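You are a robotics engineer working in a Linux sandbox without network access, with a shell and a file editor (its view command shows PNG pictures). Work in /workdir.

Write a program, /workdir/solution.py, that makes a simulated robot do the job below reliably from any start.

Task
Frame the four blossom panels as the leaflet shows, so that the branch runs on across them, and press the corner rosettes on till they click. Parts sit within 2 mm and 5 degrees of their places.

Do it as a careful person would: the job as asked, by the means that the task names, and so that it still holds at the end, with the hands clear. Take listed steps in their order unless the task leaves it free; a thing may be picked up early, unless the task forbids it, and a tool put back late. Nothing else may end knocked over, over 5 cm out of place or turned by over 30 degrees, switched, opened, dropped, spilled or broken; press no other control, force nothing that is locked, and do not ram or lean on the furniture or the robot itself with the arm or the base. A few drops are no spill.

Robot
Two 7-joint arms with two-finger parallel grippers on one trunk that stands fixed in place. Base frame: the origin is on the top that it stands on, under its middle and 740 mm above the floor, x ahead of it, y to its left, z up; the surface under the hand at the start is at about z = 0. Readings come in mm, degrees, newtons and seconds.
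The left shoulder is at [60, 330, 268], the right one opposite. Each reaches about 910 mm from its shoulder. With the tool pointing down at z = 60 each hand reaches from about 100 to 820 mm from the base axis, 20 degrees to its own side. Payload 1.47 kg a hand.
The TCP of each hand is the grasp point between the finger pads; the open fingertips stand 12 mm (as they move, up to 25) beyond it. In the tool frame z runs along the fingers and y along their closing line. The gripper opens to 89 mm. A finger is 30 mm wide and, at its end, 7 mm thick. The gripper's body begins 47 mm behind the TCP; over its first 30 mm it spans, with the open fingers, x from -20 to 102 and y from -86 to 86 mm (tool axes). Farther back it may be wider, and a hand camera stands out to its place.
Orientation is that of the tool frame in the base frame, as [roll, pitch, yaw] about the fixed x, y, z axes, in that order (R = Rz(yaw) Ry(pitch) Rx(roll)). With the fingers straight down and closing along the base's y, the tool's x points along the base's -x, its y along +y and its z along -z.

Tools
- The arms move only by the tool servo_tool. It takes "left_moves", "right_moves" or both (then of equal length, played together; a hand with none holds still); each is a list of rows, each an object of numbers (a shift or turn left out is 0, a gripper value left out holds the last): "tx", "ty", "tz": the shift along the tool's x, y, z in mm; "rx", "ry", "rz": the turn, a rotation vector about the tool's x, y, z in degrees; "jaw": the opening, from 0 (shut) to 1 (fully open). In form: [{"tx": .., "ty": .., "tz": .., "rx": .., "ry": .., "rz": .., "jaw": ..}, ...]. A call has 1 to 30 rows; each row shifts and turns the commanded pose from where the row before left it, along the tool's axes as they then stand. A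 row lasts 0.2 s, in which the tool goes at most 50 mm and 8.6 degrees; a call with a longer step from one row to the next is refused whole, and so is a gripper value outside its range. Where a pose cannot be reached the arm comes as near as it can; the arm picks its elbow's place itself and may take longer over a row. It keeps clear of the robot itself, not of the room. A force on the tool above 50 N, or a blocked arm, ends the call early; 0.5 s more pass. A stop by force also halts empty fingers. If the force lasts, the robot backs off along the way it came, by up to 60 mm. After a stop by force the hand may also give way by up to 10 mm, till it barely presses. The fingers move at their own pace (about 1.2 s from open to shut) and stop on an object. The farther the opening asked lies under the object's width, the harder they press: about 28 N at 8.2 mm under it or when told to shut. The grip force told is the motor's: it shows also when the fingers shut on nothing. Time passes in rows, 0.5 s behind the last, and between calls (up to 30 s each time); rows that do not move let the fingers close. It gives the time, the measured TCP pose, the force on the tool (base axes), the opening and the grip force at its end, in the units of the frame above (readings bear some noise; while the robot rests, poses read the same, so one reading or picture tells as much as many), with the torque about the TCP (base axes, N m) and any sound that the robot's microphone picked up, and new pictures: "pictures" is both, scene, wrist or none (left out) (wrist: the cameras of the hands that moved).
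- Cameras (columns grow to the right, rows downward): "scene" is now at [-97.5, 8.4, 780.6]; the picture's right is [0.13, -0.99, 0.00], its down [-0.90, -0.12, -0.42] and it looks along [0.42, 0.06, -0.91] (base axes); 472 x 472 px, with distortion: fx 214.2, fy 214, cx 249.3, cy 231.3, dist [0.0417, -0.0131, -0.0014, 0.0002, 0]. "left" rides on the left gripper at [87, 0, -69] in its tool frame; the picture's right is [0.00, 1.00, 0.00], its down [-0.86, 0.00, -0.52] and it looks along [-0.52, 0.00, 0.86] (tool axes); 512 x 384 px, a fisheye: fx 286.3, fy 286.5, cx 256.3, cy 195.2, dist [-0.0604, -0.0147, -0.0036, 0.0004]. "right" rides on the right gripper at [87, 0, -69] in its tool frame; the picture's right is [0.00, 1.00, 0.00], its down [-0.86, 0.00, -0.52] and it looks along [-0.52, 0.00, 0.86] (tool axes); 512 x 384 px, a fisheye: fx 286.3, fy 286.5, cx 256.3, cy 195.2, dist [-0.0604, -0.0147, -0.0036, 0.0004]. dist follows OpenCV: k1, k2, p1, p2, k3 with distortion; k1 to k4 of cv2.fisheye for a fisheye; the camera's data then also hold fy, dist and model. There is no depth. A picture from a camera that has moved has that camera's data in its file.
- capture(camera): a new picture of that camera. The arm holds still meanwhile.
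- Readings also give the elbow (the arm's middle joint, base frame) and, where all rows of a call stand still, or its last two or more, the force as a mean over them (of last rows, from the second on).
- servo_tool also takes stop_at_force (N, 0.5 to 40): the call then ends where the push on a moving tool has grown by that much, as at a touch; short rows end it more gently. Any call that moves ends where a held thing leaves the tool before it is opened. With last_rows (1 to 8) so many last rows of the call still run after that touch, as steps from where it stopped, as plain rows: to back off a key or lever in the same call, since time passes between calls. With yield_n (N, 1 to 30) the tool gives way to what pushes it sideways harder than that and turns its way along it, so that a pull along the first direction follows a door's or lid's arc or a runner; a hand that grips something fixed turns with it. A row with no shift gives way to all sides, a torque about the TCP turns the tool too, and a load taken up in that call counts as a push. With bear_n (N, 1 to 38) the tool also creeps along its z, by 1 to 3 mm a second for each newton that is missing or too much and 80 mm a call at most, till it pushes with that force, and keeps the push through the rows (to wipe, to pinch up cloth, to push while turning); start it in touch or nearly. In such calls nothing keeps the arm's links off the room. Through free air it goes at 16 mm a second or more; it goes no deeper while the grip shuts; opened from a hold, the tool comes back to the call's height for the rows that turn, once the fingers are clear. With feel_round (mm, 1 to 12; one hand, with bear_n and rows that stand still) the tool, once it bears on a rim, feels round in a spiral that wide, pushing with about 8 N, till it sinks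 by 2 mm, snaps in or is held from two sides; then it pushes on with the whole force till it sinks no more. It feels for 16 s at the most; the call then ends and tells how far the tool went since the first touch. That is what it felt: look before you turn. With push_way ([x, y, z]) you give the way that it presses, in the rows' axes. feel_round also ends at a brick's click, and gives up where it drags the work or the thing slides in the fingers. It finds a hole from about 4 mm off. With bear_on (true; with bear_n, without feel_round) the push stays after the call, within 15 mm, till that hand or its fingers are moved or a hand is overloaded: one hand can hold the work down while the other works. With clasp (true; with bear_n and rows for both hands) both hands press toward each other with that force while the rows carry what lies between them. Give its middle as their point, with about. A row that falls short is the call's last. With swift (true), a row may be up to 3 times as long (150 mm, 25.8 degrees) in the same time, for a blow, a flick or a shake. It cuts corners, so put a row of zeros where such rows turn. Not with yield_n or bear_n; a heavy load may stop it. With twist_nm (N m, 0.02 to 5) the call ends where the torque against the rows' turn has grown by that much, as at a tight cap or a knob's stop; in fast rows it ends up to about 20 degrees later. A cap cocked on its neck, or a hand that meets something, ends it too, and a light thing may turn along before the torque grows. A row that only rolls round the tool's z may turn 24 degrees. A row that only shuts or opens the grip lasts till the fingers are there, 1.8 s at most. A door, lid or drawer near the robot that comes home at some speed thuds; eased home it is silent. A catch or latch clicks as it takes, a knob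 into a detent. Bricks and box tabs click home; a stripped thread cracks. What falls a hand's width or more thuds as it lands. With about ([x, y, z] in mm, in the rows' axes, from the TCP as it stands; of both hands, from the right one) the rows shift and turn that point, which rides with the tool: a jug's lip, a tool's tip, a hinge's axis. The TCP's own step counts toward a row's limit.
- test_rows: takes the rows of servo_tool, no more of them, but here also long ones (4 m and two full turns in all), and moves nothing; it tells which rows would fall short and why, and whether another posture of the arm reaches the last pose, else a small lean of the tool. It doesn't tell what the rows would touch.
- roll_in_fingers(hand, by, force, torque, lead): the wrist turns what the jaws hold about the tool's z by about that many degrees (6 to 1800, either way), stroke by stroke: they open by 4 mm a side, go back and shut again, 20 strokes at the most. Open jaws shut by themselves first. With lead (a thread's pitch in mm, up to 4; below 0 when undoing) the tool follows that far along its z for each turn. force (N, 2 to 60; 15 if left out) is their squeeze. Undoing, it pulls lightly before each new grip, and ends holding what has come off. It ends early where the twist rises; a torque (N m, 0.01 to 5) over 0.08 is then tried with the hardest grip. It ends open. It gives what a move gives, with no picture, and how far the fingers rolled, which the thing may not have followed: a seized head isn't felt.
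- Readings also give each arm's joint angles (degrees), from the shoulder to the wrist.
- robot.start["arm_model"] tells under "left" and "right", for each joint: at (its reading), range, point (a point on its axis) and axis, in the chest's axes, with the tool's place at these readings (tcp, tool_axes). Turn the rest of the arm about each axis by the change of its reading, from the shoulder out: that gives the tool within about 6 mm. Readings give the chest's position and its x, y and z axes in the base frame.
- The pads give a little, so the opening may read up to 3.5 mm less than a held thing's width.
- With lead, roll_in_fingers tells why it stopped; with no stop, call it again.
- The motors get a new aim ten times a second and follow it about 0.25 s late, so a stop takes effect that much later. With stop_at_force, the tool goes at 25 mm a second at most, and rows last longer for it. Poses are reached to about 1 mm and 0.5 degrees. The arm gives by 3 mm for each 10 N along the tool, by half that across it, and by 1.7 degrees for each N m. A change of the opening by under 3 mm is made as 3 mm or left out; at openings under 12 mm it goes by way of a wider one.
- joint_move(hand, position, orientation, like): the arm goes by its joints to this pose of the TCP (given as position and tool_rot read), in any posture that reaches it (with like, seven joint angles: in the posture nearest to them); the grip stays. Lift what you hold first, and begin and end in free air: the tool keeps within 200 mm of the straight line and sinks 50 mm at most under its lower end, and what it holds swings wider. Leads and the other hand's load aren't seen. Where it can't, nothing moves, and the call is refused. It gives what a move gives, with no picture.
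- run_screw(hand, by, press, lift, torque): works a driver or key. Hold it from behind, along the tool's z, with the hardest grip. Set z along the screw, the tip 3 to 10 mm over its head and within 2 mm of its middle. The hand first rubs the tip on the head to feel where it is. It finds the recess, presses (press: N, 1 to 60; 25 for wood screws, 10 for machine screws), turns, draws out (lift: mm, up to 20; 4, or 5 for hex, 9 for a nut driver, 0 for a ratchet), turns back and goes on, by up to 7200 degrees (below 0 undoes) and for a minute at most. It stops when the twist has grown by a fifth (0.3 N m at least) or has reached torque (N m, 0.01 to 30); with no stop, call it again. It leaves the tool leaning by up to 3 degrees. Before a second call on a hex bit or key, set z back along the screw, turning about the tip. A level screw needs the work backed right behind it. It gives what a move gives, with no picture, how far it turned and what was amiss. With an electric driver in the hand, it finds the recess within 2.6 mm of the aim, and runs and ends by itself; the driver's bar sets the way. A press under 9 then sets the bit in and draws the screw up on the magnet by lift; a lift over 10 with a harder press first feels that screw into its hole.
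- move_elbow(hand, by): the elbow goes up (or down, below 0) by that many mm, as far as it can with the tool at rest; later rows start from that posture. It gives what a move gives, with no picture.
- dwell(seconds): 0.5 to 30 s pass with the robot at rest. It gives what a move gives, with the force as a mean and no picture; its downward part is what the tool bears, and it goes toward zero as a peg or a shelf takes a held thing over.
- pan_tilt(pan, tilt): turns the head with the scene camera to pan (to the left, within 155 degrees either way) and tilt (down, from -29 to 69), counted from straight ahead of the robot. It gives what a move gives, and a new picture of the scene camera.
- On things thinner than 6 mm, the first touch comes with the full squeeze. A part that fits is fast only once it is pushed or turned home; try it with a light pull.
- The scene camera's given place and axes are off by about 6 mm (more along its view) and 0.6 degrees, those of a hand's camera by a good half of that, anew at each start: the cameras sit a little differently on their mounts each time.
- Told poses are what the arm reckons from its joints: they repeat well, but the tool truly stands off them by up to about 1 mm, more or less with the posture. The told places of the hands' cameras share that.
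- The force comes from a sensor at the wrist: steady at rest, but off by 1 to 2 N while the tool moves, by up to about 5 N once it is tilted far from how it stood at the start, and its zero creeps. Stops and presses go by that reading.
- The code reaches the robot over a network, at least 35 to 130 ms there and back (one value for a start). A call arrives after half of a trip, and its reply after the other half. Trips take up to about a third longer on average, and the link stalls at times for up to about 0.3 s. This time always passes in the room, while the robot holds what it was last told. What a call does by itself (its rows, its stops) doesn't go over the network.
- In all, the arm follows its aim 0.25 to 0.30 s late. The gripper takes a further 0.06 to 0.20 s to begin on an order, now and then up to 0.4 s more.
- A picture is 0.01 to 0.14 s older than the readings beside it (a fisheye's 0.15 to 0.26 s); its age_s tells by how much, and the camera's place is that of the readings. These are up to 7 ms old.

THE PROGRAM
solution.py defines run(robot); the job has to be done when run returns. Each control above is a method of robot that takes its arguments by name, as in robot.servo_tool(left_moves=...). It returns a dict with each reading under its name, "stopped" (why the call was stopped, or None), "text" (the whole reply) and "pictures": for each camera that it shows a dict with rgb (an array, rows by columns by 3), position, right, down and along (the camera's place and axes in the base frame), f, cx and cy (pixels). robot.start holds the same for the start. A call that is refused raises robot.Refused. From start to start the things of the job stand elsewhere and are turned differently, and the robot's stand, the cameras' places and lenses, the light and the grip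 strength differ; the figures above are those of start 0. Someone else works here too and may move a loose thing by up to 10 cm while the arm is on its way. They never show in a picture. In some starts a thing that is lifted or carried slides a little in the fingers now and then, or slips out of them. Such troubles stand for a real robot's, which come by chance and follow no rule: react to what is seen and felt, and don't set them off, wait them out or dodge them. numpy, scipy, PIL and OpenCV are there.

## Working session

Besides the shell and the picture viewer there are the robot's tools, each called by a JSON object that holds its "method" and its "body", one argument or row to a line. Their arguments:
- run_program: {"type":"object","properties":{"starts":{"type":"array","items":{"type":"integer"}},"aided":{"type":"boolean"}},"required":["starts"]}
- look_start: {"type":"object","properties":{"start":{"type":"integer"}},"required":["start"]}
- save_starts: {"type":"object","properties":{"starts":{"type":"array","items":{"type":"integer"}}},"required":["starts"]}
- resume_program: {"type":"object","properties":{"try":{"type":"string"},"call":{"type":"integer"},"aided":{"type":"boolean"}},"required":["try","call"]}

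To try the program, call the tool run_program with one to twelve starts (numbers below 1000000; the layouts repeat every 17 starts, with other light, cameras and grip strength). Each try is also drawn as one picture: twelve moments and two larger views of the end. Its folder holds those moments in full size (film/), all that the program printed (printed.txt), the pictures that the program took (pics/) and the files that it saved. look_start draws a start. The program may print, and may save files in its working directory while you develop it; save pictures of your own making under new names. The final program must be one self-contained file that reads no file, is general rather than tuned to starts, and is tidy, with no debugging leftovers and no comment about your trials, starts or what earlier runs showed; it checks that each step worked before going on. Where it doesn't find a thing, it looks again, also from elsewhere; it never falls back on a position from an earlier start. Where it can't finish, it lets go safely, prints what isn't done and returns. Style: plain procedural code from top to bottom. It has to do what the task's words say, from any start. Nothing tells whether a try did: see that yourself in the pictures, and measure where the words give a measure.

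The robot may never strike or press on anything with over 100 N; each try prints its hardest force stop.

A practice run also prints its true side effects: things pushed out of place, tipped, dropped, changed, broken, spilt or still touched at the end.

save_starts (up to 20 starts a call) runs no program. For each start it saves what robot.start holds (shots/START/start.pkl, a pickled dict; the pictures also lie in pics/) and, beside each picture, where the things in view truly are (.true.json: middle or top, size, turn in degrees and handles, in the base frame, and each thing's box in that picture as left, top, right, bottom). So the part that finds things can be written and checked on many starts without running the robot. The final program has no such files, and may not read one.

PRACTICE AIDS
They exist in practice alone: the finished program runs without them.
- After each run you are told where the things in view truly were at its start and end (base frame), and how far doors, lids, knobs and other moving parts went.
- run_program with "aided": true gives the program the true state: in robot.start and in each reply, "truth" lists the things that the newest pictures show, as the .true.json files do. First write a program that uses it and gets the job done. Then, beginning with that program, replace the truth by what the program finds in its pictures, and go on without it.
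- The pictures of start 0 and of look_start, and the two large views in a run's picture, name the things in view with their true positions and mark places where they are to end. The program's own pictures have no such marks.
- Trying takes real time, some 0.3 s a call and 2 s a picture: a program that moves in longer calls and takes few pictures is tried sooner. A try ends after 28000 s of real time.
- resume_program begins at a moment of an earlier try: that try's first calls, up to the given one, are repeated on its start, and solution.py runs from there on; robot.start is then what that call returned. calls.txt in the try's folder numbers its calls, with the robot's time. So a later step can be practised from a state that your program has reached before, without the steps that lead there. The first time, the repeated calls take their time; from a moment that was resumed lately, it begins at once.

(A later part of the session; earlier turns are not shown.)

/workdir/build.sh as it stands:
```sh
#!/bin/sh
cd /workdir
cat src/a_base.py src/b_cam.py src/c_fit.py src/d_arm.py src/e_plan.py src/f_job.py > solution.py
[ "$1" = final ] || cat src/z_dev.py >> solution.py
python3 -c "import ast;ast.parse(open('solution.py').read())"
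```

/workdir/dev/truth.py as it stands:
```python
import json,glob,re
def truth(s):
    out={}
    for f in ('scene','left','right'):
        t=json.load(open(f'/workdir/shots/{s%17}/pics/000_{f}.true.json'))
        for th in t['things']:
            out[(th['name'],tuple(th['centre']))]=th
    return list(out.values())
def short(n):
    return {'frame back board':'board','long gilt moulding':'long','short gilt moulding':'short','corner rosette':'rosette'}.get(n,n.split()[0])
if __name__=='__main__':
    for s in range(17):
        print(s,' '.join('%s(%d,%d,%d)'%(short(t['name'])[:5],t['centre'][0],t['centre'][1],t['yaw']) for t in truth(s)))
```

```bash
cd /workdir && cat src/e_plan.py
```

```text
# ---------------------------------------------------------------- planning a transfer

HOVER = 55
GRIP_HEIGHT = {"panel": 6.5, "long": 11, "short": 11, "rosette": 2}
# Where along a part to grip it so that the camera sees its near end; the best place first.
SIGHTED_SHIFTS = {"panel": (-18, -4, 14, 32), "long": (50, 64, 80), "short": (8, 24, 42, 60), "rosette": (0,)}
BLIND_SHIFTS = {"panel": (50, -34, -50), "long": (20, -20, -60, 100), "short": (-25, -55), "rosette": ()}
PEG_PLAY = 0.6


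def free_seats(part):
    """The poses on the board in which this part may still go."""
    if part.kind == "panel":
        seats = [pose(POCKET_X[list(BLOSSOMS).index(part.name)], 0, POCKET_FLOOR, 90)]
    elif part.kind == "long":
        seats = [pose(0, s * (PEG_Y + PEG_PLAY), BOARD_TOP, yaw) for s in (-1, 1) for yaw in (0, 180)]
    elif part.kind == "short":
        seats = [pose(s * (PEG_X + PEG_PLAY), 0, BOARD_TOP, yaw) for s in (-1, 1) for yaw in (90, 270)]
    else:
        seats = [pose(x, y, FRAME_TOP, yaw) for x, y in CORNERS for yaw in np.arange(22.5, 360, 45)]
    return [seat for seat in seats if all(norm(seat[:2, 3] - done.seat[:2, 3]) > 5 for done in seated(part.kind))]


def grasps(kind, awkward):
    """Tool poses in a part's frame, each with a cost. Awkward ones will do only to move it aside."""
    shifts = SIGHTED_SHIFTS[kind] + (BLIND_SHIFTS[kind] if awkward else ())
    leans = (0, 15, -12, 30) + ((-24, 42, 52) if awkward else ())
    for turn, shift, lean in product(range(0, 360, 45 if kind == "rosette" else 180), shifts, leans):
        low_corner = 15 * abs(np.sin(np.radians(lean)))
        ahead = shift + (np.clip(lean / 2.5, -11, 11) if kind == "rosette" else 0)
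        tips = pose(yaw=turn) @ pose(ahead, 0, GRIP_HEIGHT[kind] + low_corner, pitch=-lean) @ FINGERS_DOWN
        cost = abs(lean) / (6 if kind == "rosette" else 10) + abs(shift - shifts[0]) / 30
        yield tips @ pose(z=-finger_length(SIZE[kind][1])), cost


def strain(hand, tools):
    """How hard these tool poses are for an arm; infinite where they are plainly out of its reach."""
    wrist = tools[..., :3, 3] - 247 * tools[..., :3, 2] - [*now.arms[hand].foot, 268]
    radius = norm(wrist[..., :2], axis=-1)
    turn = wrapped(np.degrees(np.arctan2(tools[..., 1, 0], tools[..., 0, 0]) - np.arctan2(wrist[..., 1], wrist[..., 0])))
    possible = (radius > 190) & (abs(norm(wrist, axis=-1) - 488) < 252) & (abs(turn) < 165)
    return np.where(possible, ((radius - 450) / 230) ** 4 + (turn / 150) ** 4, np.inf)


def low_things(but):
    """The board and the parts, with room for flutes and blossoms."""
    solids = [solids_at(now.board.pose, PRISMS["board"] + PEGS)]
    solids += [solids_at(part.pose, [(outline, low, high + 2.5) for outline, low, high in PRISMS[part.kind]])
               for part in now.parts if part is not but]
    return np.vstack(solids)


def opening_for(part, tool):
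    """How far to open to take a part with the tool at this pose; None where there is no room."""
    things = low_things(part)
    for gap, margin in ((SIZE[part.kind][1] + 15, 3), (SIZE[part.kind][1] + 8, 1)):
        tip = finger_length(gap)
        fingers = [(x, side * (gap / 2 + radius), tip - back, radius) for x in (-11.5, -4, 4, 11.5)
                   for side in (-1, 1) for back, radius in ((3, 3.5), (11, 3.5), (25, 7))]
        body = balls_at(tool, hand_balls(gap)[hand_balls(gap)[:, 2] < -40])
        balls = np.vstack([balls_at(tool, np.array(fingers)), body])
        if (distance_to(things, balls[:, :3]) - balls[:, 3]).min() > margin and (body[:, 2] - body[:, 3]).min() > 15:
            return gap
    return None


def hover_over(target):
    return pose(z=HOVER + 3 - target[2, 3]) @ target


def rehearse(hand, part, grasp, gap, target):
    """Goes through a transfer in the model and asks the robot. Returns the stage that fails, if any."""
    empty = hand_balls(gap)
    loaded = np.vstack([empty, load_balls(part.kind, inv(grasp))])
    over_part, at_part = raised(part.pose, HOVER) @ grasp, part.pose @ grasp
    over_target, at_target = hover_over(target) @ grasp, target @ grasp
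    if clearance(hand, [over_part, at_part], empty) < 4:
        return "take"
    if clearance(hand, [over_target, at_target], loaded) < 4:
        return "put"
    park(OTHER[hand])
    legs, joints, start = [], joint_angles(hand), now.arms[hand].aim
    for stage, over, at, balls in (("take", over_part, at_part, empty), ("put", over_target, at_target, loaded)):
        way = find_way(hand, joints, start, over, balls, spare=3)
        dip = line(over, at) + line(at, over)
        track = way and joints_along(hand, way[1], dip)
        if not track or clearance(hand, dip, empty, track) < 0:
            return stage
        legs, joints, start = legs + way[0] + [line(over, at), line(at, over)], track[-1], over
        if not in_reach(hand, legs):
            return stage
    return None


def alike(tools, others):
    """For each pose, how many of the others are much the same."""
    apart = (tools[..., None, :3, :] - np.reshape(others, (-1, 4, 4))[:, :3]) * [60, 60, 60, 1]
    return (norm(apart, axis=(-2, -1)) < 22).sum(-1)


def plan_transfer(part, targets, costs, awkward):
    """The easiest way that works to bring a part to one of these poses; None if there is none.

    What has been tried before, and is needed again because it failed, counts as less easy."""
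    takes, table = [], []
    for (grasp, cost), hand in product(list(grasps(part.kind, awkward)), HANDS):
        tried = now.arms[hand].tried
        cost += strain(hand, part.pose @ grasp) + 0.5 * now.arms[hand].parked + alike(part.pose @ grasp, tried)
        gap = opening_for(part, part.pose @ grasp) if np.isfinite(cost) else None
        if gap:
            takes.append((hand, grasp, gap))
            cost += gap < SIZE[part.kind][1] + 10
            table.append(cost + costs + strain(hand, targets @ grasp) + alike(targets @ grasp, tried))
    table = np.array(table)
    for _ in range(150):
        if not np.isfinite(table).any():
            break
        take, index = np.unravel_index(table.argmin(), table.shape)
        hand, grasp, gap = takes[take]
        failed = rehearse(hand, part, grasp, gap, targets[index])
        if failed is None:
            return SimpleNamespace(hand=hand, grasp=grasp, gap=gap, target=targets[index], seat=None,
                                   cost=table[take, index])
        table[take, index if failed == "put" else slice(None)] = np.inf
        table[take] += 0.1
    return None


def free_spots(part):
    """Level poses on the table at which a part would lie well clear of everything else."""
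    length, width = SIZE[part.kind]
    x, y = np.array(now.table_size) / 2 - 60
    places = np.array([now.table @ pose(*at) for at in product(np.arange(-x, x, 35), np.arange(-y, y, 35))])
    spots = (places[:, None] @ [pose(yaw=yaw) for yaw in range(0, 45 if part.kind == "rosette" else 360, 30)]).reshape(-1, 4, 4)
    things = low_things(part)
    for along in np.linspace(-1, 1, length // 30 + 1) * (length - width) / 2:
        points = (spots @ [along, 0, 8, 1])[:, :3]
        on_top = (abs(carried(inv(now.table), points)[:, :2]) < (x, y)).all(1)
        spots = spots[on_top & (distance_to(things, points * [1, 1, 0] + [0, 0, 11]) > width / 2 + 28)
                      & (distance_to(now.tall, points) > width / 2 + 75)]
    return spots


def can_seat(hand, kind, grasp, seat):
    """Whether a hand could hold a part at its seat with this grasp."""
    target = now.board.pose @ seat
    loaded = np.vstack([hand_balls(SIZE[kind][1] + 8), load_balls(kind, inv(grasp))])
    tools = [hover_over(target) @ grasp, target @ grasp]
    if not np.isfinite(strain(hand, tools[1])) or clearance(hand, tools, loaded) < 4:
        return False
    track = [upright(hand, tool) for tool in tools]
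    return all(joints is not None for joints in track) and clearance(hand, tools, loaded, track, other_arm=False) >= 5


def plan_relay(part):
    """A transfer to a free spot from which the part is easy to bring to its seat."""
    spots = free_spots(part)
    onward = np.full(len(spots), np.inf)
    for (grasp, cost), hand in product(list(grasps(part.kind, False)), HANDS):
        seats = [seat for seat in free_seats(part) if can_seat(hand, part.kind, grasp, seat)]
        if seats:
            cost += strain(hand, now.board.pose @ np.array(seats) @ grasp).min()
            onward = np.minimum(onward, cost + 2 * strain(hand, spots @ grasp))
    onward += norm(spots[:, :2, 3] - part.pose[:2, 3], axis=1) / 400 + 5 * alike(spots, part.pose)
    return plan_transfer(part, spots, onward, True)


def plan_for(part):
    """Straight to the seat, unless it is much easier, or only possible, by way of a spot on the table."""
    plan = plan_transfer(part, now.board.pose @ np.array(free_seats(part)), 0, False)
    if plan:
        plan.seat = inv(now.board.pose) @ plan.target
    if plan is None or plan.cost > 5:
        relay = plan_relay(part)
        if relay and (plan is None or relay.cost + 2 < plan.cost):
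            return relay
    return plan
```

```bash
cd /workdir && cat src/f_job.py src/z_dev.py
```

```text
# ---------------------------------------------------------------- handling the parts

# How far a held part may have slid, in the tool's axes at the fingertips.
IN_FINGERS = np.array([6, 0.6, 3, 0.4, 5, 0.4])
# How far a part may be from its seat once it is let go.
NEAR_SEAT = {"panel": np.array([2, 2, 2, 2, 1, 1]), "long": np.array([2, 2, 1, 0.3, 1, 1])}
NEAR_SEAT["short"] = NEAR_SEAT["long"]
# How high above its seat a part first meets the pocket's rim or the pegs' tips.
ENTRY = {"panel": 3, "long": 28, "short": 18, "rosette": 8}
# Tries beside the measured place: along the tool's x and across it. The far ones land on the rim.
SEARCH = [(0, 0), (0, 3), (0, 0), (1, 0), (-1, 0), (0, 1), (0, -1), (0, -3), (0, 0), (2.2, 0), (-2.2, 0), (0, 0)]


def underside(part, frame):
    """The corners of a part's underside, if it were at this pose."""
    length, width = SIZE[part.kind]
    return carried(frame, [(x * length / 2, y * width / 2, 0) for x in (-1, 1) for y in (-1, 1)])


def lowest_fingertip(tool, gap):
    return carried(tool, [(x, 0, finger_length(gap)) for x in (-15, 15)])[:, 2].min()


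def holds(hand):
    load = now.arms[hand].load
    return load is not None and abs(finger_gap(hand) - SIZE[load.kind][1]) < 4


def see_held(hand):
    """Measures how the part sits in the fingers, looking farther afield if it has slid. Returns the view."""
    arm, view = now.arms[hand], look(hand)
    part = arm.load
    if not holds(hand):
        raise Trouble(f"the {part.kind} has slipped out of the fingers")
    tips = view.tool @ pose(z=finger_length(view.gap) - 4)
    spread = IN_FINGERS * ([0.5, 1, 0.4, 1, 0.3, 1] if part.kind == "rosette" else 1)
    best, found = 0.5, None
    for reach in (4, 12, 30):
        part.pose = view.tool @ arm.grip
        quality = fit(part, [view], spread, reach, tips)
        if quality > best:
            best, found = quality + 0.03, part.pose
        if best > 0.8:
            break
    if found is None:
        raise Trouble(f"the {part.kind} does not sit in the fingers as it should")
    part.pose, arm.grip = found, inv(view.tool) @ found
    return view


def see_board(view, reach):
    level = pose(*now.board.pose[:2, 3], yaw=yaw_of(now.board.pose))
    put_board(level)
    if fit(now.board, [view], BOARD_NEARBY, reach) < 0.4:
        put_board(level)
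        raise Trouble("the board is not where it was")


def take(part, plan):
    """Picks a part up. Returns False, with nothing touched, if it lies otherwise than planned for."""
    hand, arm = plan.hand, now.arms[plan.hand]
    planned, name = part.pose, part.name
    set_gap(hand, plan.gap)
    over_part = raised(part.pose, HOVER) @ plan.grasp
    if not roam(hand, over_part):
        raise Trouble(f"no way to the {part.kind}")
    move(hand, over_part)
    view = look(hand)
    if fit_loose(part, [view], 10) < 0.5 or part.kind == "panel" and name_panel(part, [view]) < 0.3:
        raise Trouble(f"the {part.kind} is not where it was")
    change = step_between(planned, part.pose)
    if part.name != name or norm(change[:2]) > 5 or abs(change[5]) > 6:
        return False
    arm.tried += [part.pose @ plan.grasp, plan.target @ plan.grasp]
    if rehearse(hand, part, plan.grasp, plan.gap, plan.target):
        return False
    move(hand, raised(part.pose, HOVER - 15) @ plan.grasp)
    lower(hand, HOVER - 15, 6)
    if tool_pose(hand)[2, 3] > (part.pose @ plan.grasp)[2, 3] + 2.5:
        raise Trouble(f"the fingers met something above the {part.kind}")
    set_gap(hand, 0)
    slid = step_between(part.pose @ plan.grasp, tool_pose(hand))
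    arm.load, arm.grip = part, inv(plan.grasp @ from_step(slid * [1, 0, 1, 0, 1, 0]))
    if not holds(hand):
        raise Trouble(f"the fingers missed the {part.kind}")
    rise_to(hand, arm.aim[2, 3] + HOVER)
    see_held(hand)
    return True


def let_go(hand, extra):
    """Opens the fingers by a little and draws them straight up."""
    arm = now.arms[hand]
    arm.load.pose = tool_pose(hand) @ arm.grip
    set_gap(hand, SIZE[arm.load.kind][1] + extra)
    arm.load = None
    rise_to(hand, arm.aim[2, 3] + HOVER + 10)


def set_down(hand, spot):
    """Lays the held part on the table."""
    arm, part = now.arms[hand], now.arms[hand].load
    if not travel(hand, hover_over(spot) @ inv(arm.grip)):
        raise Trouble(f"no way to lay the {part.kind} down")
    move(hand, raised(spot, 25) @ inv(arm.grip), 15)
    lower(hand, 29, 4)
    let_go(hand, 12)
    part.pose = pose(*part.pose[:2, 3], yaw=yaw_of(part.pose))


def line_up(hand, goal):
    """Brings the held part to a pose as exactly as the joints allow."""
    arm = now.arms[hand]
    tool = goal @ inv(arm.grip)
    move(hand, tool, 10)
    for _ in range(4):
        miss = underside(arm.load, tool_pose(hand) @ arm.grip) - underside(arm.load, goal)
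        if abs(miss[:, :2]).max() < 0.55:
            break
        move(hand, arm.aim @ from_step(0.6 * step_between(tool_pose(hand), tool)))


def off_seat(part, seat):
    """How far a part's corners are from their places: the most sideways, and the most upward."""
    miss = underside(part, inv(now.board.pose @ seat) @ part.pose) - underside(part, np.eye(4))
    return abs(miss[:, :2]).max(), miss[:, 2].max()


def slide_onto_pegs(hand, seat):
    """Lowers a moulding till the fingers are just above the panels.

    On the way it is drawn outward against the pegs, so that the corner laps do not catch."""
    arm = now.arms[hand]
    if lower(hand, ENTRY[arm.load.kind] + 3 - 12.5, 8):
        return
    outward = now.board.pose[:3, :2] @ unit(seat[:2, 3])
    move(hand, pose(*1.3 * outward) @ arm.aim)
    lower(hand, lowest_fingertip(tool_pose(hand), finger_gap(hand)) - 28, 8)


def insert(hand, seat):
    """Brings the held part over its seat and lets it in, trying again where it catches.

    A pocket is so shallow that, in doubt, a panel counts as in only if it lies lower than it did on the rim."""
    arm, part = now.arms[hand], now.arms[hand].load
    if not travel(hand, hover_over(now.board.pose @ seat) @ inv(arm.grip)):
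        raise Trouble(f"no way to the {part.kind}'s seat")
    see_board(see_held(hand), 12)
    above = raised(seat, ENTRY[part.kind] + 3)
    move(hand, now.board.pose @ raised(above, 2) @ inv(arm.grip), 12)
    low_enough = {"panel": 1.3, "long": 15, "short": 9, "rosette": 5.5}[part.kind]
    for along, across in SEARCH:
        see_board(see_held(hand), 6)
        aside = unit(arm.aim[:3, :2].T * [1, 1, 0]).T @ (along, across)
        line_up(hand, pose(*aside) @ now.board.pose @ above)
        if part.kind in ("long", "short"):
            slide_onto_pegs(hand, seat)
        else:
            lower(hand, ENTRY[part.kind] + 3 + (2.5 if part.kind == "panel" else -1), 7)
        see_board(see_held(hand), 6)
        sideways, upward = off_seat(part, seat)
        if sideways < (2.2 if part.kind == "panel" else 5) and upward < low_enough:
            let_go(hand, 7)
            return
        if part.kind == "panel":
            low_enough = np.clip(upward - 1.8, low_enough, 3.2)
        rise_to(hand, (now.board.pose @ raised(above, 2) @ inv(arm.grip))[2, 3])
    raise Trouble(f"the {part.kind} will not go in")


def press(point, force):
    """Presses on a point of the board with shut fingers. Returns the height reached and what was heard."""
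    tips = (now.board.pose @ pose(*point))[:3, 3]
    options = []
    for hand, lean in product(HANDS, (0, 10, -10, 20, -20)):
        for yaw in (yaw_of(now.arms[hand].aim), *range(0, 360, 30)):
            tool = pose(*tips, yaw=yaw, pitch=-lean) @ FINGERS_DOWN @ pose(z=-finger_length(0))
            cost = strain(hand, tool) + abs(lean) / 3 + norm(step_between(now.arms[hand].aim, tool)) / 150
            if np.isfinite(cost) and clearance(hand, [tool], hand_balls(0)) > 4:
                options.append((cost, hand, tool))
    for _, hand, tool in sorted(options, key=lambda option: option[0]):
        park(OTHER[hand])
        set_gap(hand, 0)
        if roam(hand, raised(tool, 25)) and in_reach(hand, [[tool]]):
            break
    else:
        raise Trouble("no way to press there")
    move(hand, raised(tool, 12))
    lower(hand, 26, force)
    height, heard = tool_pose(hand)[2, 3] + point[2] - tool[2, 3], now.read.get("heard") or ""
    rise_to(hand, tool[2, 3] + 40)
    return height, heard


def lies_in_seat(hand, part, seat):
    """Looks whether a part that has been let go lies in its seat."""
    view = look(hand)
    part.pose = now.board.pose @ seat
    see_board(view, 8)
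    part.seat, part.pose = seat, now.board.pose @ seat
    quality = fit(part, [view], NEAR_SEAT[part.kind], 8)
    part.seat = None
    sideways, upward = off_seat(part, seat)
    return quality > 0.4 and sideways < (2 if part.kind == "panel" else 3.5) and upward < 3.2


def press_on(seat):
    """Presses a rosette till it clicks; one that is home already shows by its height."""
    for force in (33, 40):
        height, heard = press((*seat[:2, 3], ROSETTE_TOP), force)
        if abs(height - ROSETTE_TOP) > 3.5:
            raise Trouble("the rosette is not on its peg")
        if "snap" in heard:
            return


def fit_part(part, hand, seat):
    """Puts the held part into its seat and makes sure of it."""
    insert(hand, seat)
    if part.kind == "rosette":
        press_on(seat)
    elif not lies_in_seat(hand, part, seat):
        raise Trouble(f"the {part.kind} does not lie in its seat")
    part.seat, part.pose = seat, now.board.pose @ seat


def advance(kind):
    """Brings one part of this kind to its seat or, if no hand can do that, to a handier spot."""
    for hand in HANDS:
        straighten(hand)
    loose = [part for part in now.parts if part.kind == kind and part.seat is None and free_seats(part)]
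    loose.sort(key=lambda part: min(norm(part.pose[:2, 3] - arm.aim[:2, 3]) for arm in now.arms.values()))
    for part in loose:
        plan = plan_for(part)
        if plan is None:
            continue
        if take(part, plan):
            if plan.seat is None:
                set_down(plan.hand, plan.target)
            else:
                fit_part(part, plan.hand, plan.seat)
        return
    raise Trouble(f"no {kind} found that a hand can take")


def free_hands():
    """Lays down what is held, on a free spot if there is a way to one, and lifts the hands clear."""
    for hand, arm in now.arms.items():
        if holds(hand):
            rise_to(hand, (hover_over(arm.aim @ arm.grip) @ inv(arm.grip))[2, 3])
            spots = free_spots(arm.load)
            tools = spots @ inv(arm.grip)
            order = np.argsort(strain(hand, tools) + norm(tools[:, :3] - arm.aim[:3], axis=(1, 2)) / 200)
            for spot in spots[order[:40]]:
                if travel(hand, hover_over(spot) @ inv(arm.grip)):
                    set_down(hand, spot)
                    break
            else:
                lower(hand, HOVER + 5, 4)
                let_go(hand, 8)
        arm.load = None
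        rise_to(hand, 100)


# ---------------------------------------------------------------- the job

def survey(shift):
    """Pictures of the whole table from above, taken all round each arm's foot."""
    views = []
    for hand in sorted(HANDS, key=lambda hand: now.arms[hand].parked):
        park(OTHER[hand])
        set_gap(hand, 89)
        out = OUTWARD[hand]
        for bearing in (-70, -35, 0, 35, 70):
            for radius in (400 + 3 * shift, 270):
                if roam(hand, from_polar(hand, [radius, out * (bearing + shift), SURVEY_HEIGHT, -out * 90, -28, 0])):
                    views.append(look(hand))
                    break
    return views


def board_views():
    """Close pictures of the board with each camera, the wrist turned three ways."""
    views = []
    for hand in HANDS[::-1]:
        park(OTHER[hand])
        radius, bearing = to_polar(hand, now.board.pose)[:2]
        for turn in (-110, 0, 110):
            for nearer, height in ((0, 130), (60, 200), (120, 260)):
                tool = from_polar(hand, [np.clip(radius - nearer, 290, 620), bearing, height, turn, 0, 0])
                if roam(hand, tool):
                    views.append(look(hand))
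                    break
    return views


def set_up(robot):
    now.robot, now.read = robot, robot.start
    now.leaflet, now.board, now.parts, now.calibrated = None, None, [], False
    now.arms = {hand: set_up_arm(hand) for hand in HANDS}
    now.table, now.table_size = find_table(robot.start["pictures"]["scene"])
    now.tall = room_solids()


def take_stock(attempt):
    """Frees the hands and finds the board and the parts afresh, each time from somewhat other places."""
    free_hands()
    views = survey((0, 12, -12)[attempt % 3])
    find_board(views)
    if not now.calibrated:
        calibrate(views + board_views())
        now.calibrated = True
    find_parts(views)


def run(robot):
    set_up(robot)
    troubles, known = 0, False
    for _ in range(60):
        missing = [kind for kind, count in COUNT.items() if len(seated(kind)) < count]
        if not missing or troubles > 5:
            break
        try:
            if not known:
                take_stock(troubles)
            advance(missing[0])
            known = True
        except Trouble as trouble:
            print("Trouble:", trouble)
            troubles, known = troubles + 1, False
    with suppress(Trouble):
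        free_hands()
        for hand in HANDS:
            park(hand)
    for kind, count in COUNT.items():
        if len(seated(kind)) < count:
            print(f"Not done: {count - len(seated(kind))} of {count} {kind} parts are not in place.")


# ======================= development logging (not part of the final program)
import pickle, time, traceback, copy
_V, _LOG = [], []
def _say(*a):
    _LOG.append('%5.0f v%d ' % (now.read['clock'], len(_V) - 1) + ' '.join(str(x) for x in a))
def _r(x, n=1): return np.round(np.asarray(x, float), n).tolist()
def _wrap(name, after):
    f = globals()[name]
    def g(*a, **k):
        out = f(*a, **k); after(out, *a, **k); return out
    globals()[name] = g
def _state():
    return dict(board=now.board and now.board.pose.copy(), parts=[copy.copy(p) for p in now.parts], tall=now.tall, mounts={h: a.mount for h, a in now.arms.items()},
                grips={h: (a.grip, a.load and [p is a.load for p in now.parts].index(True)) for h, a in now.arms.items()})
_wrap('look', lambda v, h: _V.append(dict(hand=h, lens=v.lens, tool=v.tool, gap=v.gap, state=_state(), clock=now.read['clock'], read={k: x for k, x in now.read.items() if k != 'pictures'})))
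_fit = fit
def fit(item, views, spread, reach=8, axes=None):
    p = item.pose; q = _fit(item, views, spread, reach, axes)
    if len(views) == 1: _say('   fit', item.name, 'q%.2f' % q, _r(step_between(p, item.pose)))
    return q
_wrap('calibrate', lambda o, v: _say('mounts', len(v), [_r(step_between(CAMERA_MOUNT, now.arms[h].mount), 2) for h in HANDS]))
_wrap('find_parts', lambda o, v: _say('parts', [(p.name, *_r(p.pose[:3, 3], 0), round(yaw_of(p.pose))) for p in now.parts if p.seat is None]))
_wrap('plan_for', lambda p, part: _say('PLAN', part.name, _r(part.pose[:2, 3], 0), p and ('relay' if p.seat is None else 'direct', _r(p.cost), p.hand, 'gap', p.gap, 'shift', _r(norm(p.grasp[:2, 3]), 0), 'pick', _r(to_polar(p.hand, part.pose @ p.grasp)[:5], 0), 'put', _r(to_polar(p.hand, p.target @ p.grasp)[:5], 0))))
_wrap('off_seat', lambda o, part, seat: _say('  off_seat', part.name, _r(o), _r(step_between(now.board.pose @ seat, part.pose))))
_wrap('line_up', lambda o, h, goal: _say('  line_up', _r(step_between(goal, tool_pose(h) @ now.arms[h].grip), 2)))
_wrap('lower', lambda o, h, by, force: _say('  lower', _r(by), o, now.read[h + '_position'], 'F', now.read[h + '_ft_force'], now.read.get('heard', '')))
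_wrap('press', lambda o, *a: _say('  press', o))
_wrap('fit_part', lambda o, part, *a: _say('DONE', part.name))
_wrap('name_panel', lambda o, p, v: len(v) == 1 and _say('   name', p.name, _r(o, 2)))
_wrap('servo', lambda o, h, rows, **k: (now.read['stopped'] and 'as was asked' not in now.read['stopped'] or now.read.get('heard')) and _say('  !!', h, now.read['stopped'], now.read.get('heard')))
_wrap('travel', lambda o, h, g: o or _say('  no travel', h, _r(to_polar(h, g), 0)))
_re = straighten
def straighten(h):
    q = joint_angles(h); _re(h)
    if abs(q[2]) > 20: _say('  elbow', h, *q.round().astype(int), '->', *joint_angles(h).round().astype(int), _r(step_between(now.arms[h].aim, tool_pose(h))), now.read['stopped'] or '')
_T = Trouble.__init__
def _ti(self, *a): _T(self, *a); _say('TROUBLE', *a)
Trouble.__init__ = _ti
_run = run
class _Spy:
    def __init__(s, r): s._r = r
    def __getattr__(s, n): return getattr(s._r, n)
    def test_rows(s, **k):
        o = s._r.test_rows(**k)
        if 'fall short' in o['text']: _say('  TEST', list(k), len(list(k.values())[0]), o['text'][:420].replace('\n', ' '))
        return o
def run(robot):
    robot = _Spy(robot)
    t = time.process_time()
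    try: _run(robot)
    except Exception: _say(traceback.format_exc()); print(traceback.format_exc()[-700:])
    _say('END cpu %.0f' % (time.process_time() - t), {k: len(seated(k)) for k in COUNT}); print(_LOG[-1])
    open('log.txt', 'w').write('\n'.join(_LOG) + '\n')
    pickle.dump(dict(start=robot.start, views=_V), open('views.pkl', 'wb'))
```

```bash
cd /workdir; ls dev runs | head -100; cat dev/lg.sh dev/v.py dev/off.py
```

```text
dev:
a.png
all.sh
b.png
cal.py
cam.py
col.py
ev.py
lg.sh
lib0.py
m2.py
mont.py
obs.pkl
off.py
prev.py
scene0.png
scene1.png
sim.py
survey.py
t.py
t1.py
t2.py
t3.py
t4.py
t5.py
t6.py
t7.py
t8.py
truth.py
v.py

runs:
002_start1
003_start0
004_start0
005_start0
006_start0
007_start1
008_start0
009_start0
010_start0
011_start1
011_start10
011_start4
012_start11
012_start14
012_start6
012_start7
013_start3
014_start3
015_start3
016_start102
016_start105
017_start102
017_start103
017_start105
017_start106
# usage: lg.sh RUN [from-view]   : terse log
cut -c1-${W:-190} runs/$1*/log.txt | grep -v -E " name |lower 40|elbow|line_up" | awk -v from=${2:-0} '{v=substr($2,2)+0} v>=from' | awk '/ fit /{q=substr($5,2)+0; s=$0; sub(/.*\[/,"",s); sub(/\]/,"",s); n=split(s,a,", "); m=0; for(i=1;i<=n;i++){x=a[i]<0?-a[i]:a[i]; if(x>m)m=x}; if(q>=0.7&&m<2.2)next} {print}'
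# usage: v.py run v1 v2 ... : overlays of the state *after* each view was processed (taken from next view) or before (-b)
from off import *
d=glob.glob('runs/%s*'%sys.argv[1])[0]; V=load(d); ims=[]
raw='-r' in sys.argv
for a in sys.argv[2:]:
    if a[0]=='-': continue
    v=V[int(a)]; restore(v)
    im=overlay(v,[] if raw or now.board is None else [now.board]+now.parts,sc=1.5 if len(sys.argv)>4 else 2).copy(); cv2.putText(im,a,(5,20),0,.7,(255,255,0),2); ims.append(im)
sheet(ims,cols=min(2,len(ims)))
import sys,pickle,time,glob; sys.path.insert(0,'/workdir'); sys.path.insert(0,'/workdir/dev')
import solution as S
from solution import *
from truth import truth, short
np.set_printoptions(suppress=True,linewidth=200,precision=2)
def mkview(v):
    lens=v['lens']; tint=tint_of(smoothed(lens)); h=v['hand']
    if now.arms[h].table_tint is None: now.arms[h].table_tint=table_tint(tint)
    return SimpleNamespace(**v,tint=tint,logs=np.log(lens['rgb'].astype(np.float32)+20))
def load(d):
    D=pickle.load(open(d+'/views.pkl','rb'))
    set_up(SimpleNamespace(start=D['start']))
    return [mkview(v) for v in D['views']]
def true_pose(t):
    n=short(t['name']); yaw=t['yaw']; c=np.array(t['centre'],float)
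    if n in BLOSSOMS:
        yaw+=90; d={'blue':2.5,'red':-.5}.get(n,0); c[:2]+=d*np.array([np.cos(np.radians(yaw)),np.sin(np.radians(yaw))])
    return n,c,yaw+22.5*(n=='rosette')
def errs(s,things):
    out=[]
    for p in things:
        c=[true_pose(t) for t in truth(s)]; c=[t for t in c if t[0]==p.name]
        n,c,yaw=min(c,key=lambda t:norm(t[1][:2]-p.pose[:2,3]))
        per={'rosette':45,'panel':360}.get(p.kind,180)
        out.append('%s %.1f/%.0f q%.2f'%(n[:4],norm(c[:2]-p.pose[:2,3]),(yaw_of(p.pose)-yaw+per/2)%per-per/2,getattr(p,'quality',0))+(' m%.2f,%.2f'%tuple(sorted(p.matches.values())[:-3:-1]) if hasattr(p,'matches') else ''))
    return ' | '.join(out)
def overlay(view,items,reach=2,sc=2,fingers=False):
    im=cv2.resize(np.clip(view.lens['rgb']*1.3,0,255).astype(np.uint8),None,fx=sc,fy=sc,interpolation=cv2.INTER_CUBIC)
    if fingers:
        x,y=np.meshgrid(np.arange(-1.5,1.5,.01),np.arange(-1,1,.01)); C=camera_of(view); r=np.dstack([x,y,0*x+1]).reshape(-1,3)@C[:3,:3].T
        hit=ray_lengths(finger_solids(view),C[:3,3],r).min(1)<1e9
        for u in project(view.lens,C,C[:3,3]+r[hit])[0]: cv2.circle(im,tuple(((u+.5)*sc-.5).round().astype(int)),0,(0,160,255),-1)
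    for it in items:
        m=edge_marks(view,it,reach); u0=m.pixels-m.shift[:,None]*m.normal
        for u,f,s in zip(u0,m.found,m.shift):
            cv2.circle(im,tuple((((u+.5)*sc-.5)*8).round().astype(int)),10,(0,255,255) if f and abs(s)<1.3 else (255,0,255),-1,cv2.LINE_AA,3)
    return im[::-1,::-1]
def sheet(ims,cols=2,out='/workdir/dev/a.png'):
    ims=list(ims)
    while len(ims)%cols: ims.append(ims[0]*0)
    cv2.imwrite(out,np.vstack([np.hstack(ims[i:i+cols]) for i in range(0,len(ims),cols)])[...,::-1])
def restore(v):
    import copy
    s=v.state; now.tall=s['tall']; now.parts=[copy.copy(p) for p in s['parts']]
    now.board=thing('board',s['board']) if s['board'] is not None else None
    for h in HANDS:
        a=now.arms[h]; a.mount=s['mounts'][h]; g,i=s['grips'][h]; a.grip=g; a.load=None if i is None else now.parts[i]
        if a.load is not None and h==v.hand: a.load.pose=v.tool@g
```

```bash
cd /workdir && sh dev/lg.sh 017_start106 | grep -v -E "TEST|no travel" | cut -c1-220 | tail -90
```

```text
  332 v42   off_seat red [3.4, 3.7] [0.4, 3.3, 3.6, 0.1, -0.0, 0.1]
  338 v43   lower 8.5 True [253.3, -66.3, 39.5] F [-0.5, -0.3, 0.8] 
  339 v44    fit red q0.62 [-0.0, -0.0, 0.1, -0.0, 0.0, -0.0]
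  339 v44   off_seat red [0.3, 3.8] [0.1, 0.2, 1.8, 0.1, -1.6, 0.1]
  341 v45    fit red q0.69 [-0.4, 0.0, -1.2, 0.0, 1.5, 0.0]
  341 v45    fit red q0.69 [-0.4, 0.0, -1.2, 0.0, 1.5, 0.0]
  341 v45    fit red q0.69 [-0.4, 0.0, -1.2, 0.0, 1.6, 0.0]
  344 v45   lower 8.5 True [253.5, -65.5, 39.3] F [-0.5, -0.1, 0.5] 
  345 v46    fit red q0.62 [0.0, -0.0, 0.0, -0.0, 0.1, -0.0]
  345 v46   off_seat red [0.6, 4.1] [-0.5, 0.1, 1.9, 0.1, -1.8, -0.1]
  350 v47   lower 8.5 True [253.2, -66.5, 39.1] F [0.0, 0.8, 0.6] 
  351 v48    fit red q0.58 [-0.0, 0.0, 0.0, -0.0, -0.0, 0.1]
  351 v48   off_seat red [0.4, 3.7] [0.3, 0.1, 2.0, 0.1, -1.4, -0.2]
  353 v49    fit red q0.65 [-0.4, 0.2, -1.1, 0.0, 1.5, 0.1]
  353 v49    fit red q0.65 [-0.4, 0.2, -1.1, 0.0, 1.5, 0.1]
  353 v49    fit red q0.65 [-0.4, 0.2, -1.1, -0.0, 1.5, 0.1]
  356 v49   lower 8.5 True [253.7, -66.4, 39.1] F [-0.7, 0.1, 0.4] 
  356 v50    fit red q0.62 [-0.0, -0.0, -0.1, -0.0, 0.2, 0.0]
  356 v50    fit red q0.62 [-0.0, -0.0, -0.1, -0.0, 0.2, 0.0]
  356 v50   off_seat red [0.8, 3.9] [-0.0, 0.4, 1.9, -0.1, -1.6, -0.3]
  362 v51   lower 8.5 True [252.6, -67.0, 39.2] F [0.0, 0.1, 0.7] 
  363 v52    fit red q0.58 [-0.0, 0.0, -0.1, -0.0, 0.1, 0.1]
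  363 v52    fit red q0.58 [-0.0, 0.0, -0.1, -0.0, 0.1, 0.1]
  363 v52    fit red q0.58 [-0.0, 0.0, -0.1, -0.0, 0.1, 0.1]
  363 v52   off_seat red [0.3, 0.6] [-0.0, -0.3, 0.6, 0.0, 0.0, -0.0]
  366 v53   off_seat red [0.4, 0.7] [0.1, -0.4, 0.5, 0.3, 0.1, 0.0]
  366 v53 DONE red
  366 v53 PLAN long [401.0, 115.0] ('direct', 0.2, 'right', 'gap', 39, 'shift', 50.0, 'pick', [593.0, 49.0, 36.0, -48.0, -0.0], 'put', [460.0, 53.0, 49.0, -54.0, -0.0])
  387 v56    fit board q0.66 [0.3, 1.2, 0.1, -0.0, -0.0, -0.2]
  389 v57    fit board q0.65 [0.5, 0.2, 0.1, -0.0, -0.0, 0.1]
  397 v57   lower 18.5 False [335.7, 37.8, 60.4] F [-0.4, 3.4, 0.4] 
  399 v57   lower 6.9 False [335.6, 38.3, 53.3] F [-0.1, 0.6, -0.3] 
  400 v58   off_seat long [0.7, 6.6] [0.3, 0.0, 6.3, 0.1, -0.1, -0.3]
  403 v59   off_seat long [0.7, 3.5] [0.5, -0.1, 1.7, -0.0, -0.7, -0.2]
  403 v59 TROUBLE the long does not lie in its seat
  463 v69 parts [('long', 379.0, 164.0, -0.0, -2), ('long', 282.0, 38.0, 0.0, 0), ('short', 348.0, 380.0, 0.0, -3), ('short', 403.0, 258.0, 0.0, 4), ('rosette', 351.0, -292.0, 0.0, -80), ('r
  463 v69 PLAN long [379.0, 164.0] ('direct', 0.5, 'left', 'gap', 39, 'shift', 64.0, 'pick', [418.0, -24.0, 36.0, 22.0, 0.0], 'put', [410.0, -45.0, 50.0, 45.0, 0.0])
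  496 v72    fit long q0.53 [0.1, 0.1, 0.3, -0.0, 0.1, -0.0]
  496 v72    fit long q0.82 [3.0, 0.0, 0.2, 0.0, 0.1, -0.0]
  504 v73   lower 18.5 True [343.8, 36.6, 76.0] F [0.0, -0.5, -0.3] 
  505 v74   off_seat long [1.3, 28.8] [1.2, 0.1, 28.6, 0.1, -0.1, -0.3]
  513 v75   lower 18.5 True [343.0, 34.1, 75.8] F [-0.1, 0.0, -0.9] 
  514 v76    fit long q0.64 [0.8, 0.3, 1.6, 0.0, -0.2, 0.0]
  514 v76    fit long q0.64 [0.9, 0.3, 1.6, 0.0, -0.2, 0.0]
  514 v76    fit long q0.64 [0.8, 0.3, 1.6, 0.0, -0.2, 0.0]
  514 v76   off_seat long [3.0, 30.7] [0.7, -2.3, 30.1, 0.1, -0.2, -0.2]
  521 v77   lower 18.5 True [341.5, 36.6, 75.7] F [0.0, 0.1, -0.6] 
  522 v78   off_seat long [1.4, 31.1] [0.4, -0.6, 29.7, 0.0, 0.6, 0.3]
  530 v79   lower 18.5 True [342.1, 36.2, 75.8] F [0.0, 0.0, 0.0] 
  531 v80   off_seat long [1.4, 30.2] [0.5, -1.0, 29.5, 0.2, 0.3, 0.1]
  538 v81   lower 18.5 True [341.4, 36.6, 75.9] F [-0.3, -0.1, -1.1] 
  539 v82   off_seat long [0.6, 30.4] [0.3, -0.4, 29.4, -0.1, 0.4, 0.1]
  544 v83   lower 18.5 True [341.1, 36.1, 75.6] F [0.0, 0.4, 0.4] 
  544 v84   off_seat long [1.0, 30.6] [0.2, -0.9, 29.5, 0.1, 0.4, -0.0]
  551 v85   lower 18.5 True [340.4, 37.9, 75.5] F [-0.1, -0.2, -0.2] 
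  552 v86   off_seat long [0.5, 30.3] [0.1, 0.4, 29.1, 0.1, 0.4, -0.1]
  556 v87   lower 18.5 True [340.8, 40.4, 75.7] F [0.0, 0.0, -1.1] 
  557 v88   off_seat long [2.4, 30.6] [0.1, 2.3, 29.4, 0.1, 0.5, -0.1]
  562 v89   lower 18.5 True [340.8, 38.0, 75.9] F [0.3, 0.2, -0.6] 
  563 v90   off_seat long [1.1, 31.0] [0.2, 0.9, 29.6, -0.1, 0.5, -0.1]
  570 v91   lower 18.5 True [342.9, 38.0, 75.7] F [0.3, -0.2, -0.4] 
  571 v92    fit long q0.18 [-0.6, 0.0, -0.2, -0.0, 0.0, -0.0]
  571 v92   off_seat long [0.7, 30.9] [0.5, -0.1, 29.6, -0.2, 0.5, 0.2]
  579 v93   lower 18.5 True [340.6, 36.6, 75.5] F [0.3, 0.5, -0.2] 
  580 v94   off_seat long [1.3, 30.0] [0.0, -0.6, 29.2, -0.1, 0.3, 0.3]
  586 v95   lower 18.5 True [340.5, 36.2, 75.8] F [0.5, 0.4, -0.3] 
  586 v96    fit board q0.69 [-0.1, -0.4, 0.1, -0.0, 0.0, -0.1]
  586 v96   off_seat long [1.1, 29.6] [-0.1, -0.4, 29.0, 0.3, 0.2, 0.3]
  588 v96 TROUBLE the long will not go in
  596 v96   lower 29.0 True [356.6, 109.8, 35.5] F [1.1, 0.2, 1.1] 
  657 v106 parts [('long', 293.0, 110.0, 0.0, 0), ('long', 284.0, 40.0, 0.0, -1), ('short', 348.0, 379.0, -1.0, -3), ('short', 404.0, 258.0, 1.0, 4), ('rosette', 348.0, -207.0, 0.0, -108), (
  657 v106 PLAN long [293.0, 110.0] ('direct', 0.1, 'right', 'gap', 39, 'shift', 50.0, 'pick', [524.0, 57.0, 36.0, -57.0, -0.0], 'put', [334.0, 35.0, 49.0, -35.0, 0.0])
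  703 v110   lower 18.5 False [333.9, -137.9, 59.6] F [-0.3, 0.3, -1.0] 
  706 v110   lower 6.6 False [334.1, -138.4, 54.0] F [-0.5, 3.1, 0.0] 
  706 v111   off_seat long [0.4, 7.1] [0.3, 0.4, 6.3, 0.4, -0.3, 0.0]
  709 v112   off_seat long [1.7, 3.4] [-0.1, 1.3, 1.7, -0.0, -0.7, -0.2]
  709 v112 TROUBLE the long does not lie in its seat
  763 v122 parts [('long', 288.0, 38.0, 0.0, -1), ('long', 282.0, -132.0, 0.0, 0), ('short', 404.0, 258.0, -0.0, 4), ('short', 349.0, 380.0, 0.0, -3), ('rosette', 336.0, -466.0, 0.0, -75), (
  763 v122 PLAN long [282.0, -132.0] None
  763 v122 PLAN long [288.0, 38.0] None
  763 v122 TROUBLE no long found that a hand can take
  823 v132 parts [('long', 280.0, 38.0, 0.0, 0), ('long', 280.0, -140.0, 0.0, -1), ('short', 348.0, 380.0, 0.0, -3), ('short', 404.0, 257.0, 0.0, 4), ('rosette', 351.0, -292.0, 0.0, -76), ('
  823 v132 PLAN long [280.0, 38.0] None
  823 v132 PLAN long [280.0, -140.0] None
  823 v132 TROUBLE no long found that a hand can take
  889 v142 parts [('long', 280.0, 40.0, 0.0, -1), ('long', 280.0, -135.0, 0.0, -1), ('short', 404.0, 258.0, 1.0, 4), ('short', 348.0, 379.0, -0.0, -3), ('rosette', 348.0, -207.0, 0.0, -109),
  889 v142 PLAN long [280.0, -135.0] None
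  889 v142 PLAN long [280.0, 40.0] None
  889 v142 TROUBLE no long found that a hand can take
  900 v142 END cpu 62 {'panel': 4, 'long': 0, 'short': 0, 'rosette': 0}
```

```bash
cd /workdir && ./build.sh final && python3 dev/v.py 017_start106 59 60 112 44 && sh dev/lg.sh 017_start106 | grep -v -E "TEST|no travel" | cut -c1-200 | head -60; ls runs/017_start106; cat runs/017_start106/*.txt | grep -i -A14 "end" | head -50
```

```text
  106 v15 mounts 16 [[-2.18, 0.87, -4.02, -0.08, 0.12, -0.15], [-1.65, -0.54, 3.73, -0.42, 0.04, -0.12]]
  106 v15 parts [('long', 401.0, 115.0, 0.0, 1), ('long', 379.0, 163.0, 0.0, -2), ('red', 285.0, -576.0, 1.0, -14), ('white', 651.0, -334.0, 0.0, -57), ('pink', 169.0, -243.0, 0.0, -86), ('b
  122 v15 PLAN blue [89.0, -540.0] ('direct', 4.2, 'right', 'gap', 61, 'shift', 1.0, 'pick', [212.0, -82.0, 33.0, -42.0, 12.0], 'put', [311.0, 65.0, 42.0, -156.0, 12.0])
  153 v19   lower 8.5 True [191.4, -48.7, 43.4] F [-0.1, 0.2, 0.8] 
  154 v20   off_seat blue [0.5, 1.1] [-0.5, 0.3, 0.8, -0.1, -0.2, 0.0]
  157 v21   off_seat blue [1.2, 1.4] [1.2, 0.2, 1.3, 0.2, -0.1, 0.0]
  157 v21 DONE blue
  170 v21 PLAN pink [169.0, -243.0] ('relay', 5.9, 'right', 'gap', 61, 'shift', 42.0, 'pick', [166.0, 51.0, 34.0, 44.0, 24.0], 'put', [411.0, 13.0, 34.0, 47.0, 24.0])
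  209 v23   lower 29.0 True [461.0, -239.3, 34.4] F [-0.9, 0.0, 1.2] 
  211 v23 PLAN pink [441.0, -275.0] ('direct', 0.1, 'right', 'gap', 61, 'shift', 18.0, 'pick', [374.0, 6.0, 30.0, 54.0, 0.0], 'put', [366.0, 46.0, 39.0, 44.0, 0.0])
  239 v27   lower 8.5 True [315.0, -67.1, 39.8] F [-0.2, -0.1, 0.7] 
  240 v28   off_seat pink [0.4, 0.7] [-0.3, -0.1, 0.6, -0.1, -0.0, -0.0]
  244 v29   off_seat pink [0.4, 0.8] [-0.0, -0.3, 0.8, -0.1, -0.0, 0.1]
  244 v29 DONE pink
  244 v29 PLAN white [651.0, -334.0] ('direct', 0.7, 'right', 'gap', 61, 'shift', 18.0, 'pick', [601.0, -2.0, 30.0, 124.0, 0.0], 'put', [412.0, 40.0, 39.0, 50.0, -0.0])
  281 v33   lower 8.5 True [377.3, -66.6, 39.7] F [-0.4, 0.0, 0.9] 
  282 v34   off_seat white [0.6, 1.0] [0.1, 0.4, 0.8, 0.3, -0.1, -0.2]
  286 v35   off_seat white [0.5, 0.9] [0.5, 0.3, 0.7, -0.2, 0.2, -0.0]
  286 v35 DONE white
  286 v35 PLAN red [285.0, -576.0] ('direct', 1.1, 'right', 'gap', 61, 'shift', 18.0, 'pick', [348.0, -46.0, 30.0, -148.0, -0.0], 'put', [327.0, 54.0, 39.0, 36.0, -0.0])
  322 v39    fit red q0.62 [0.0, 0.1, 0.0, -0.0, -0.1, -0.0]
  322 v39    fit red q0.62 [0.3, 0.1, 0.7, 0.0, -1.0, -0.1]
  322 v39    fit red q0.65 [0.3, 0.1, 0.8, 0.0, -1.1, -0.1]
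  325 v39   lower 8.5 True [253.0, -66.4, 39.3] F [-0.3, -0.1, 0.5] 
  326 v40   off_seat red [0.7, 3.7] [0.2, 0.3, 1.8, 0.1, -1.5, -0.4]
  331 v41   lower 8.5 True [256.6, -66.3, 42.4] F [-0.5, -0.3, 0.8] 
  332 v42    fit red q0.65 [-0.0, 0.0, 0.0, 0.0, 0.0, 0.0]
  332 v42    fit red q0.65 [-0.0, 0.0, 0.1, 0.0, 0.0, 0.0]
  332 v42    fit red q0.65 [-0.0, 0.0, 0.0, 0.0, -0.0, 0.0]
  332 v42   off_seat red [3.4, 3.7] [0.4, 3.3, 3.6, 0.1, -0.0, 0.1]
  338 v43   lower 8.5 True [253.3, -66.3, 39.5] F [-0.5, -0.3, 0.8] 
  339 v44    fit red q0.62 [-0.0, -0.0, 0.1, -0.0, 0.0, -0.0]
  339 v44   off_seat red [0.3, 3.8] [0.1, 0.2, 1.8, 0.1, -1.6, 0.1]
  341 v45    fit red q0.69 [-0.4, 0.0, -1.2, 0.0, 1.5, 0.0]
  341 v45    fit red q0.69 [-0.4, 0.0, -1.2, 0.0, 1.5, 0.0]
  341 v45    fit red q0.69 [-0.4, 0.0, -1.2, 0.0, 1.6, 0.0]
  344 v45   lower 8.5 True [253.5, -65.5, 39.3] F [-0.5, -0.1, 0.5] 
  345 v46    fit red q0.62 [0.0, -0.0, 0.0, -0.0, 0.1, -0.0]
  345 v46   off_seat red [0.6, 4.1] [-0.5, 0.1, 1.9, 0.1, -1.8, -0.1]
  350 v47   lower 8.5 True [253.2, -66.5, 39.1] F [0.0, 0.8, 0.6] 
  351 v48    fit red q0.58 [-0.0, 0.0, 0.0, -0.0, -0.0, 0.1]
  351 v48   off_seat red [0.4, 3.7] [0.3, 0.1, 2.0, 0.1, -1.4, -0.2]
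  353 v49    fit red q0.65 [-0.4, 0.2, -1.1, 0.0, 1.5, 0.1]
  353 v49    fit red q0.65 [-0.4, 0.2, -1.1, 0.0, 1.5, 0.1]
  353 v49    fit red q0.65 [-0.4, 0.2, -1.1, -0.0, 1.5, 0.1]
  356 v49   lower 8.5 True [253.7, -66.4, 39.1] F [-0.7, 0.1, 0.4] 
  356 v50    fit red q0.62 [-0.0, -0.0, -0.1, -0.0, 0.2, 0.0]
  356 v50    fit red q0.62 [-0.0, -0.0, -0.1, -0.0, 0.2, 0.0]
  356 v50   off_seat red [0.8, 3.9] [-0.0, 0.4, 1.9, -0.1, -1.6, -0.3]
  362 v51   lower 8.5 True [252.6, -67.0, 39.2] F [0.0, 0.1, 0.7] 
  363 v52    fit red q0.58 [-0.0, 0.0, -0.1, -0.0, 0.1, 0.1]
  363 v52    fit red q0.58 [-0.0, 0.0, -0.1, -0.0, 0.1, 0.1]
  363 v52    fit red q0.58 [-0.0, 0.0, -0.1, -0.0, 0.1, 0.1]
  363 v52   off_seat red [0.3, 0.6] [-0.0, -0.3, 0.6, 0.0, 0.0, -0.0]
  366 v53   off_seat red [0.4, 0.7] [0.1, -0.4, 0.5, 0.3, 0.1, 0.0]
  366 v53 DONE red
  366 v53 PLAN long [401.0, 115.0] ('direct', 0.2, 'right', 'gap', 39, 'shift', 50.0, 'pick', [593.0, 49.0, 36.0, -48.0, -0.0], 'put', [460.0, 53.0, 49.0, -54.0, -0.0])
  387 v56    fit board q0.66 [0.3, 1.2, 0.1, -0.0, -0.0, -0.2]
  389 v57    fit board q0.65 [0.5, 0.2, 0.1, -0.0, -0.0, 0.1]
  397 v57   lower 18.5 False [335.7, 37.8, 60.4] F [-0.4, 3.4, 0.4] 
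calls.txt
film
film.png
log.txt
pics
printed.txt
solution.py
views.pkl
  900 v142 END cpu 62 {'panel': 4, 'long': 0, 'short': 0, 'rosette': 0}
Trouble: the long does not lie in its seat
Trouble: the long will not go in
Trouble: the long does not lie in its seat
Trouble: no long found that a hand can take
Trouble: no long found that a hand can take
Trouble: no long found that a hand can take
Not done: 2 of 2 long parts are not in place.
Not done: 2 of 2 short parts are not in place.
Not done: 4 of 4 rosette parts are not in place.
  900 v142 END cpu 62 {'panel': 4, 'long': 0, 'short': 0, 'rosette': 0}
```

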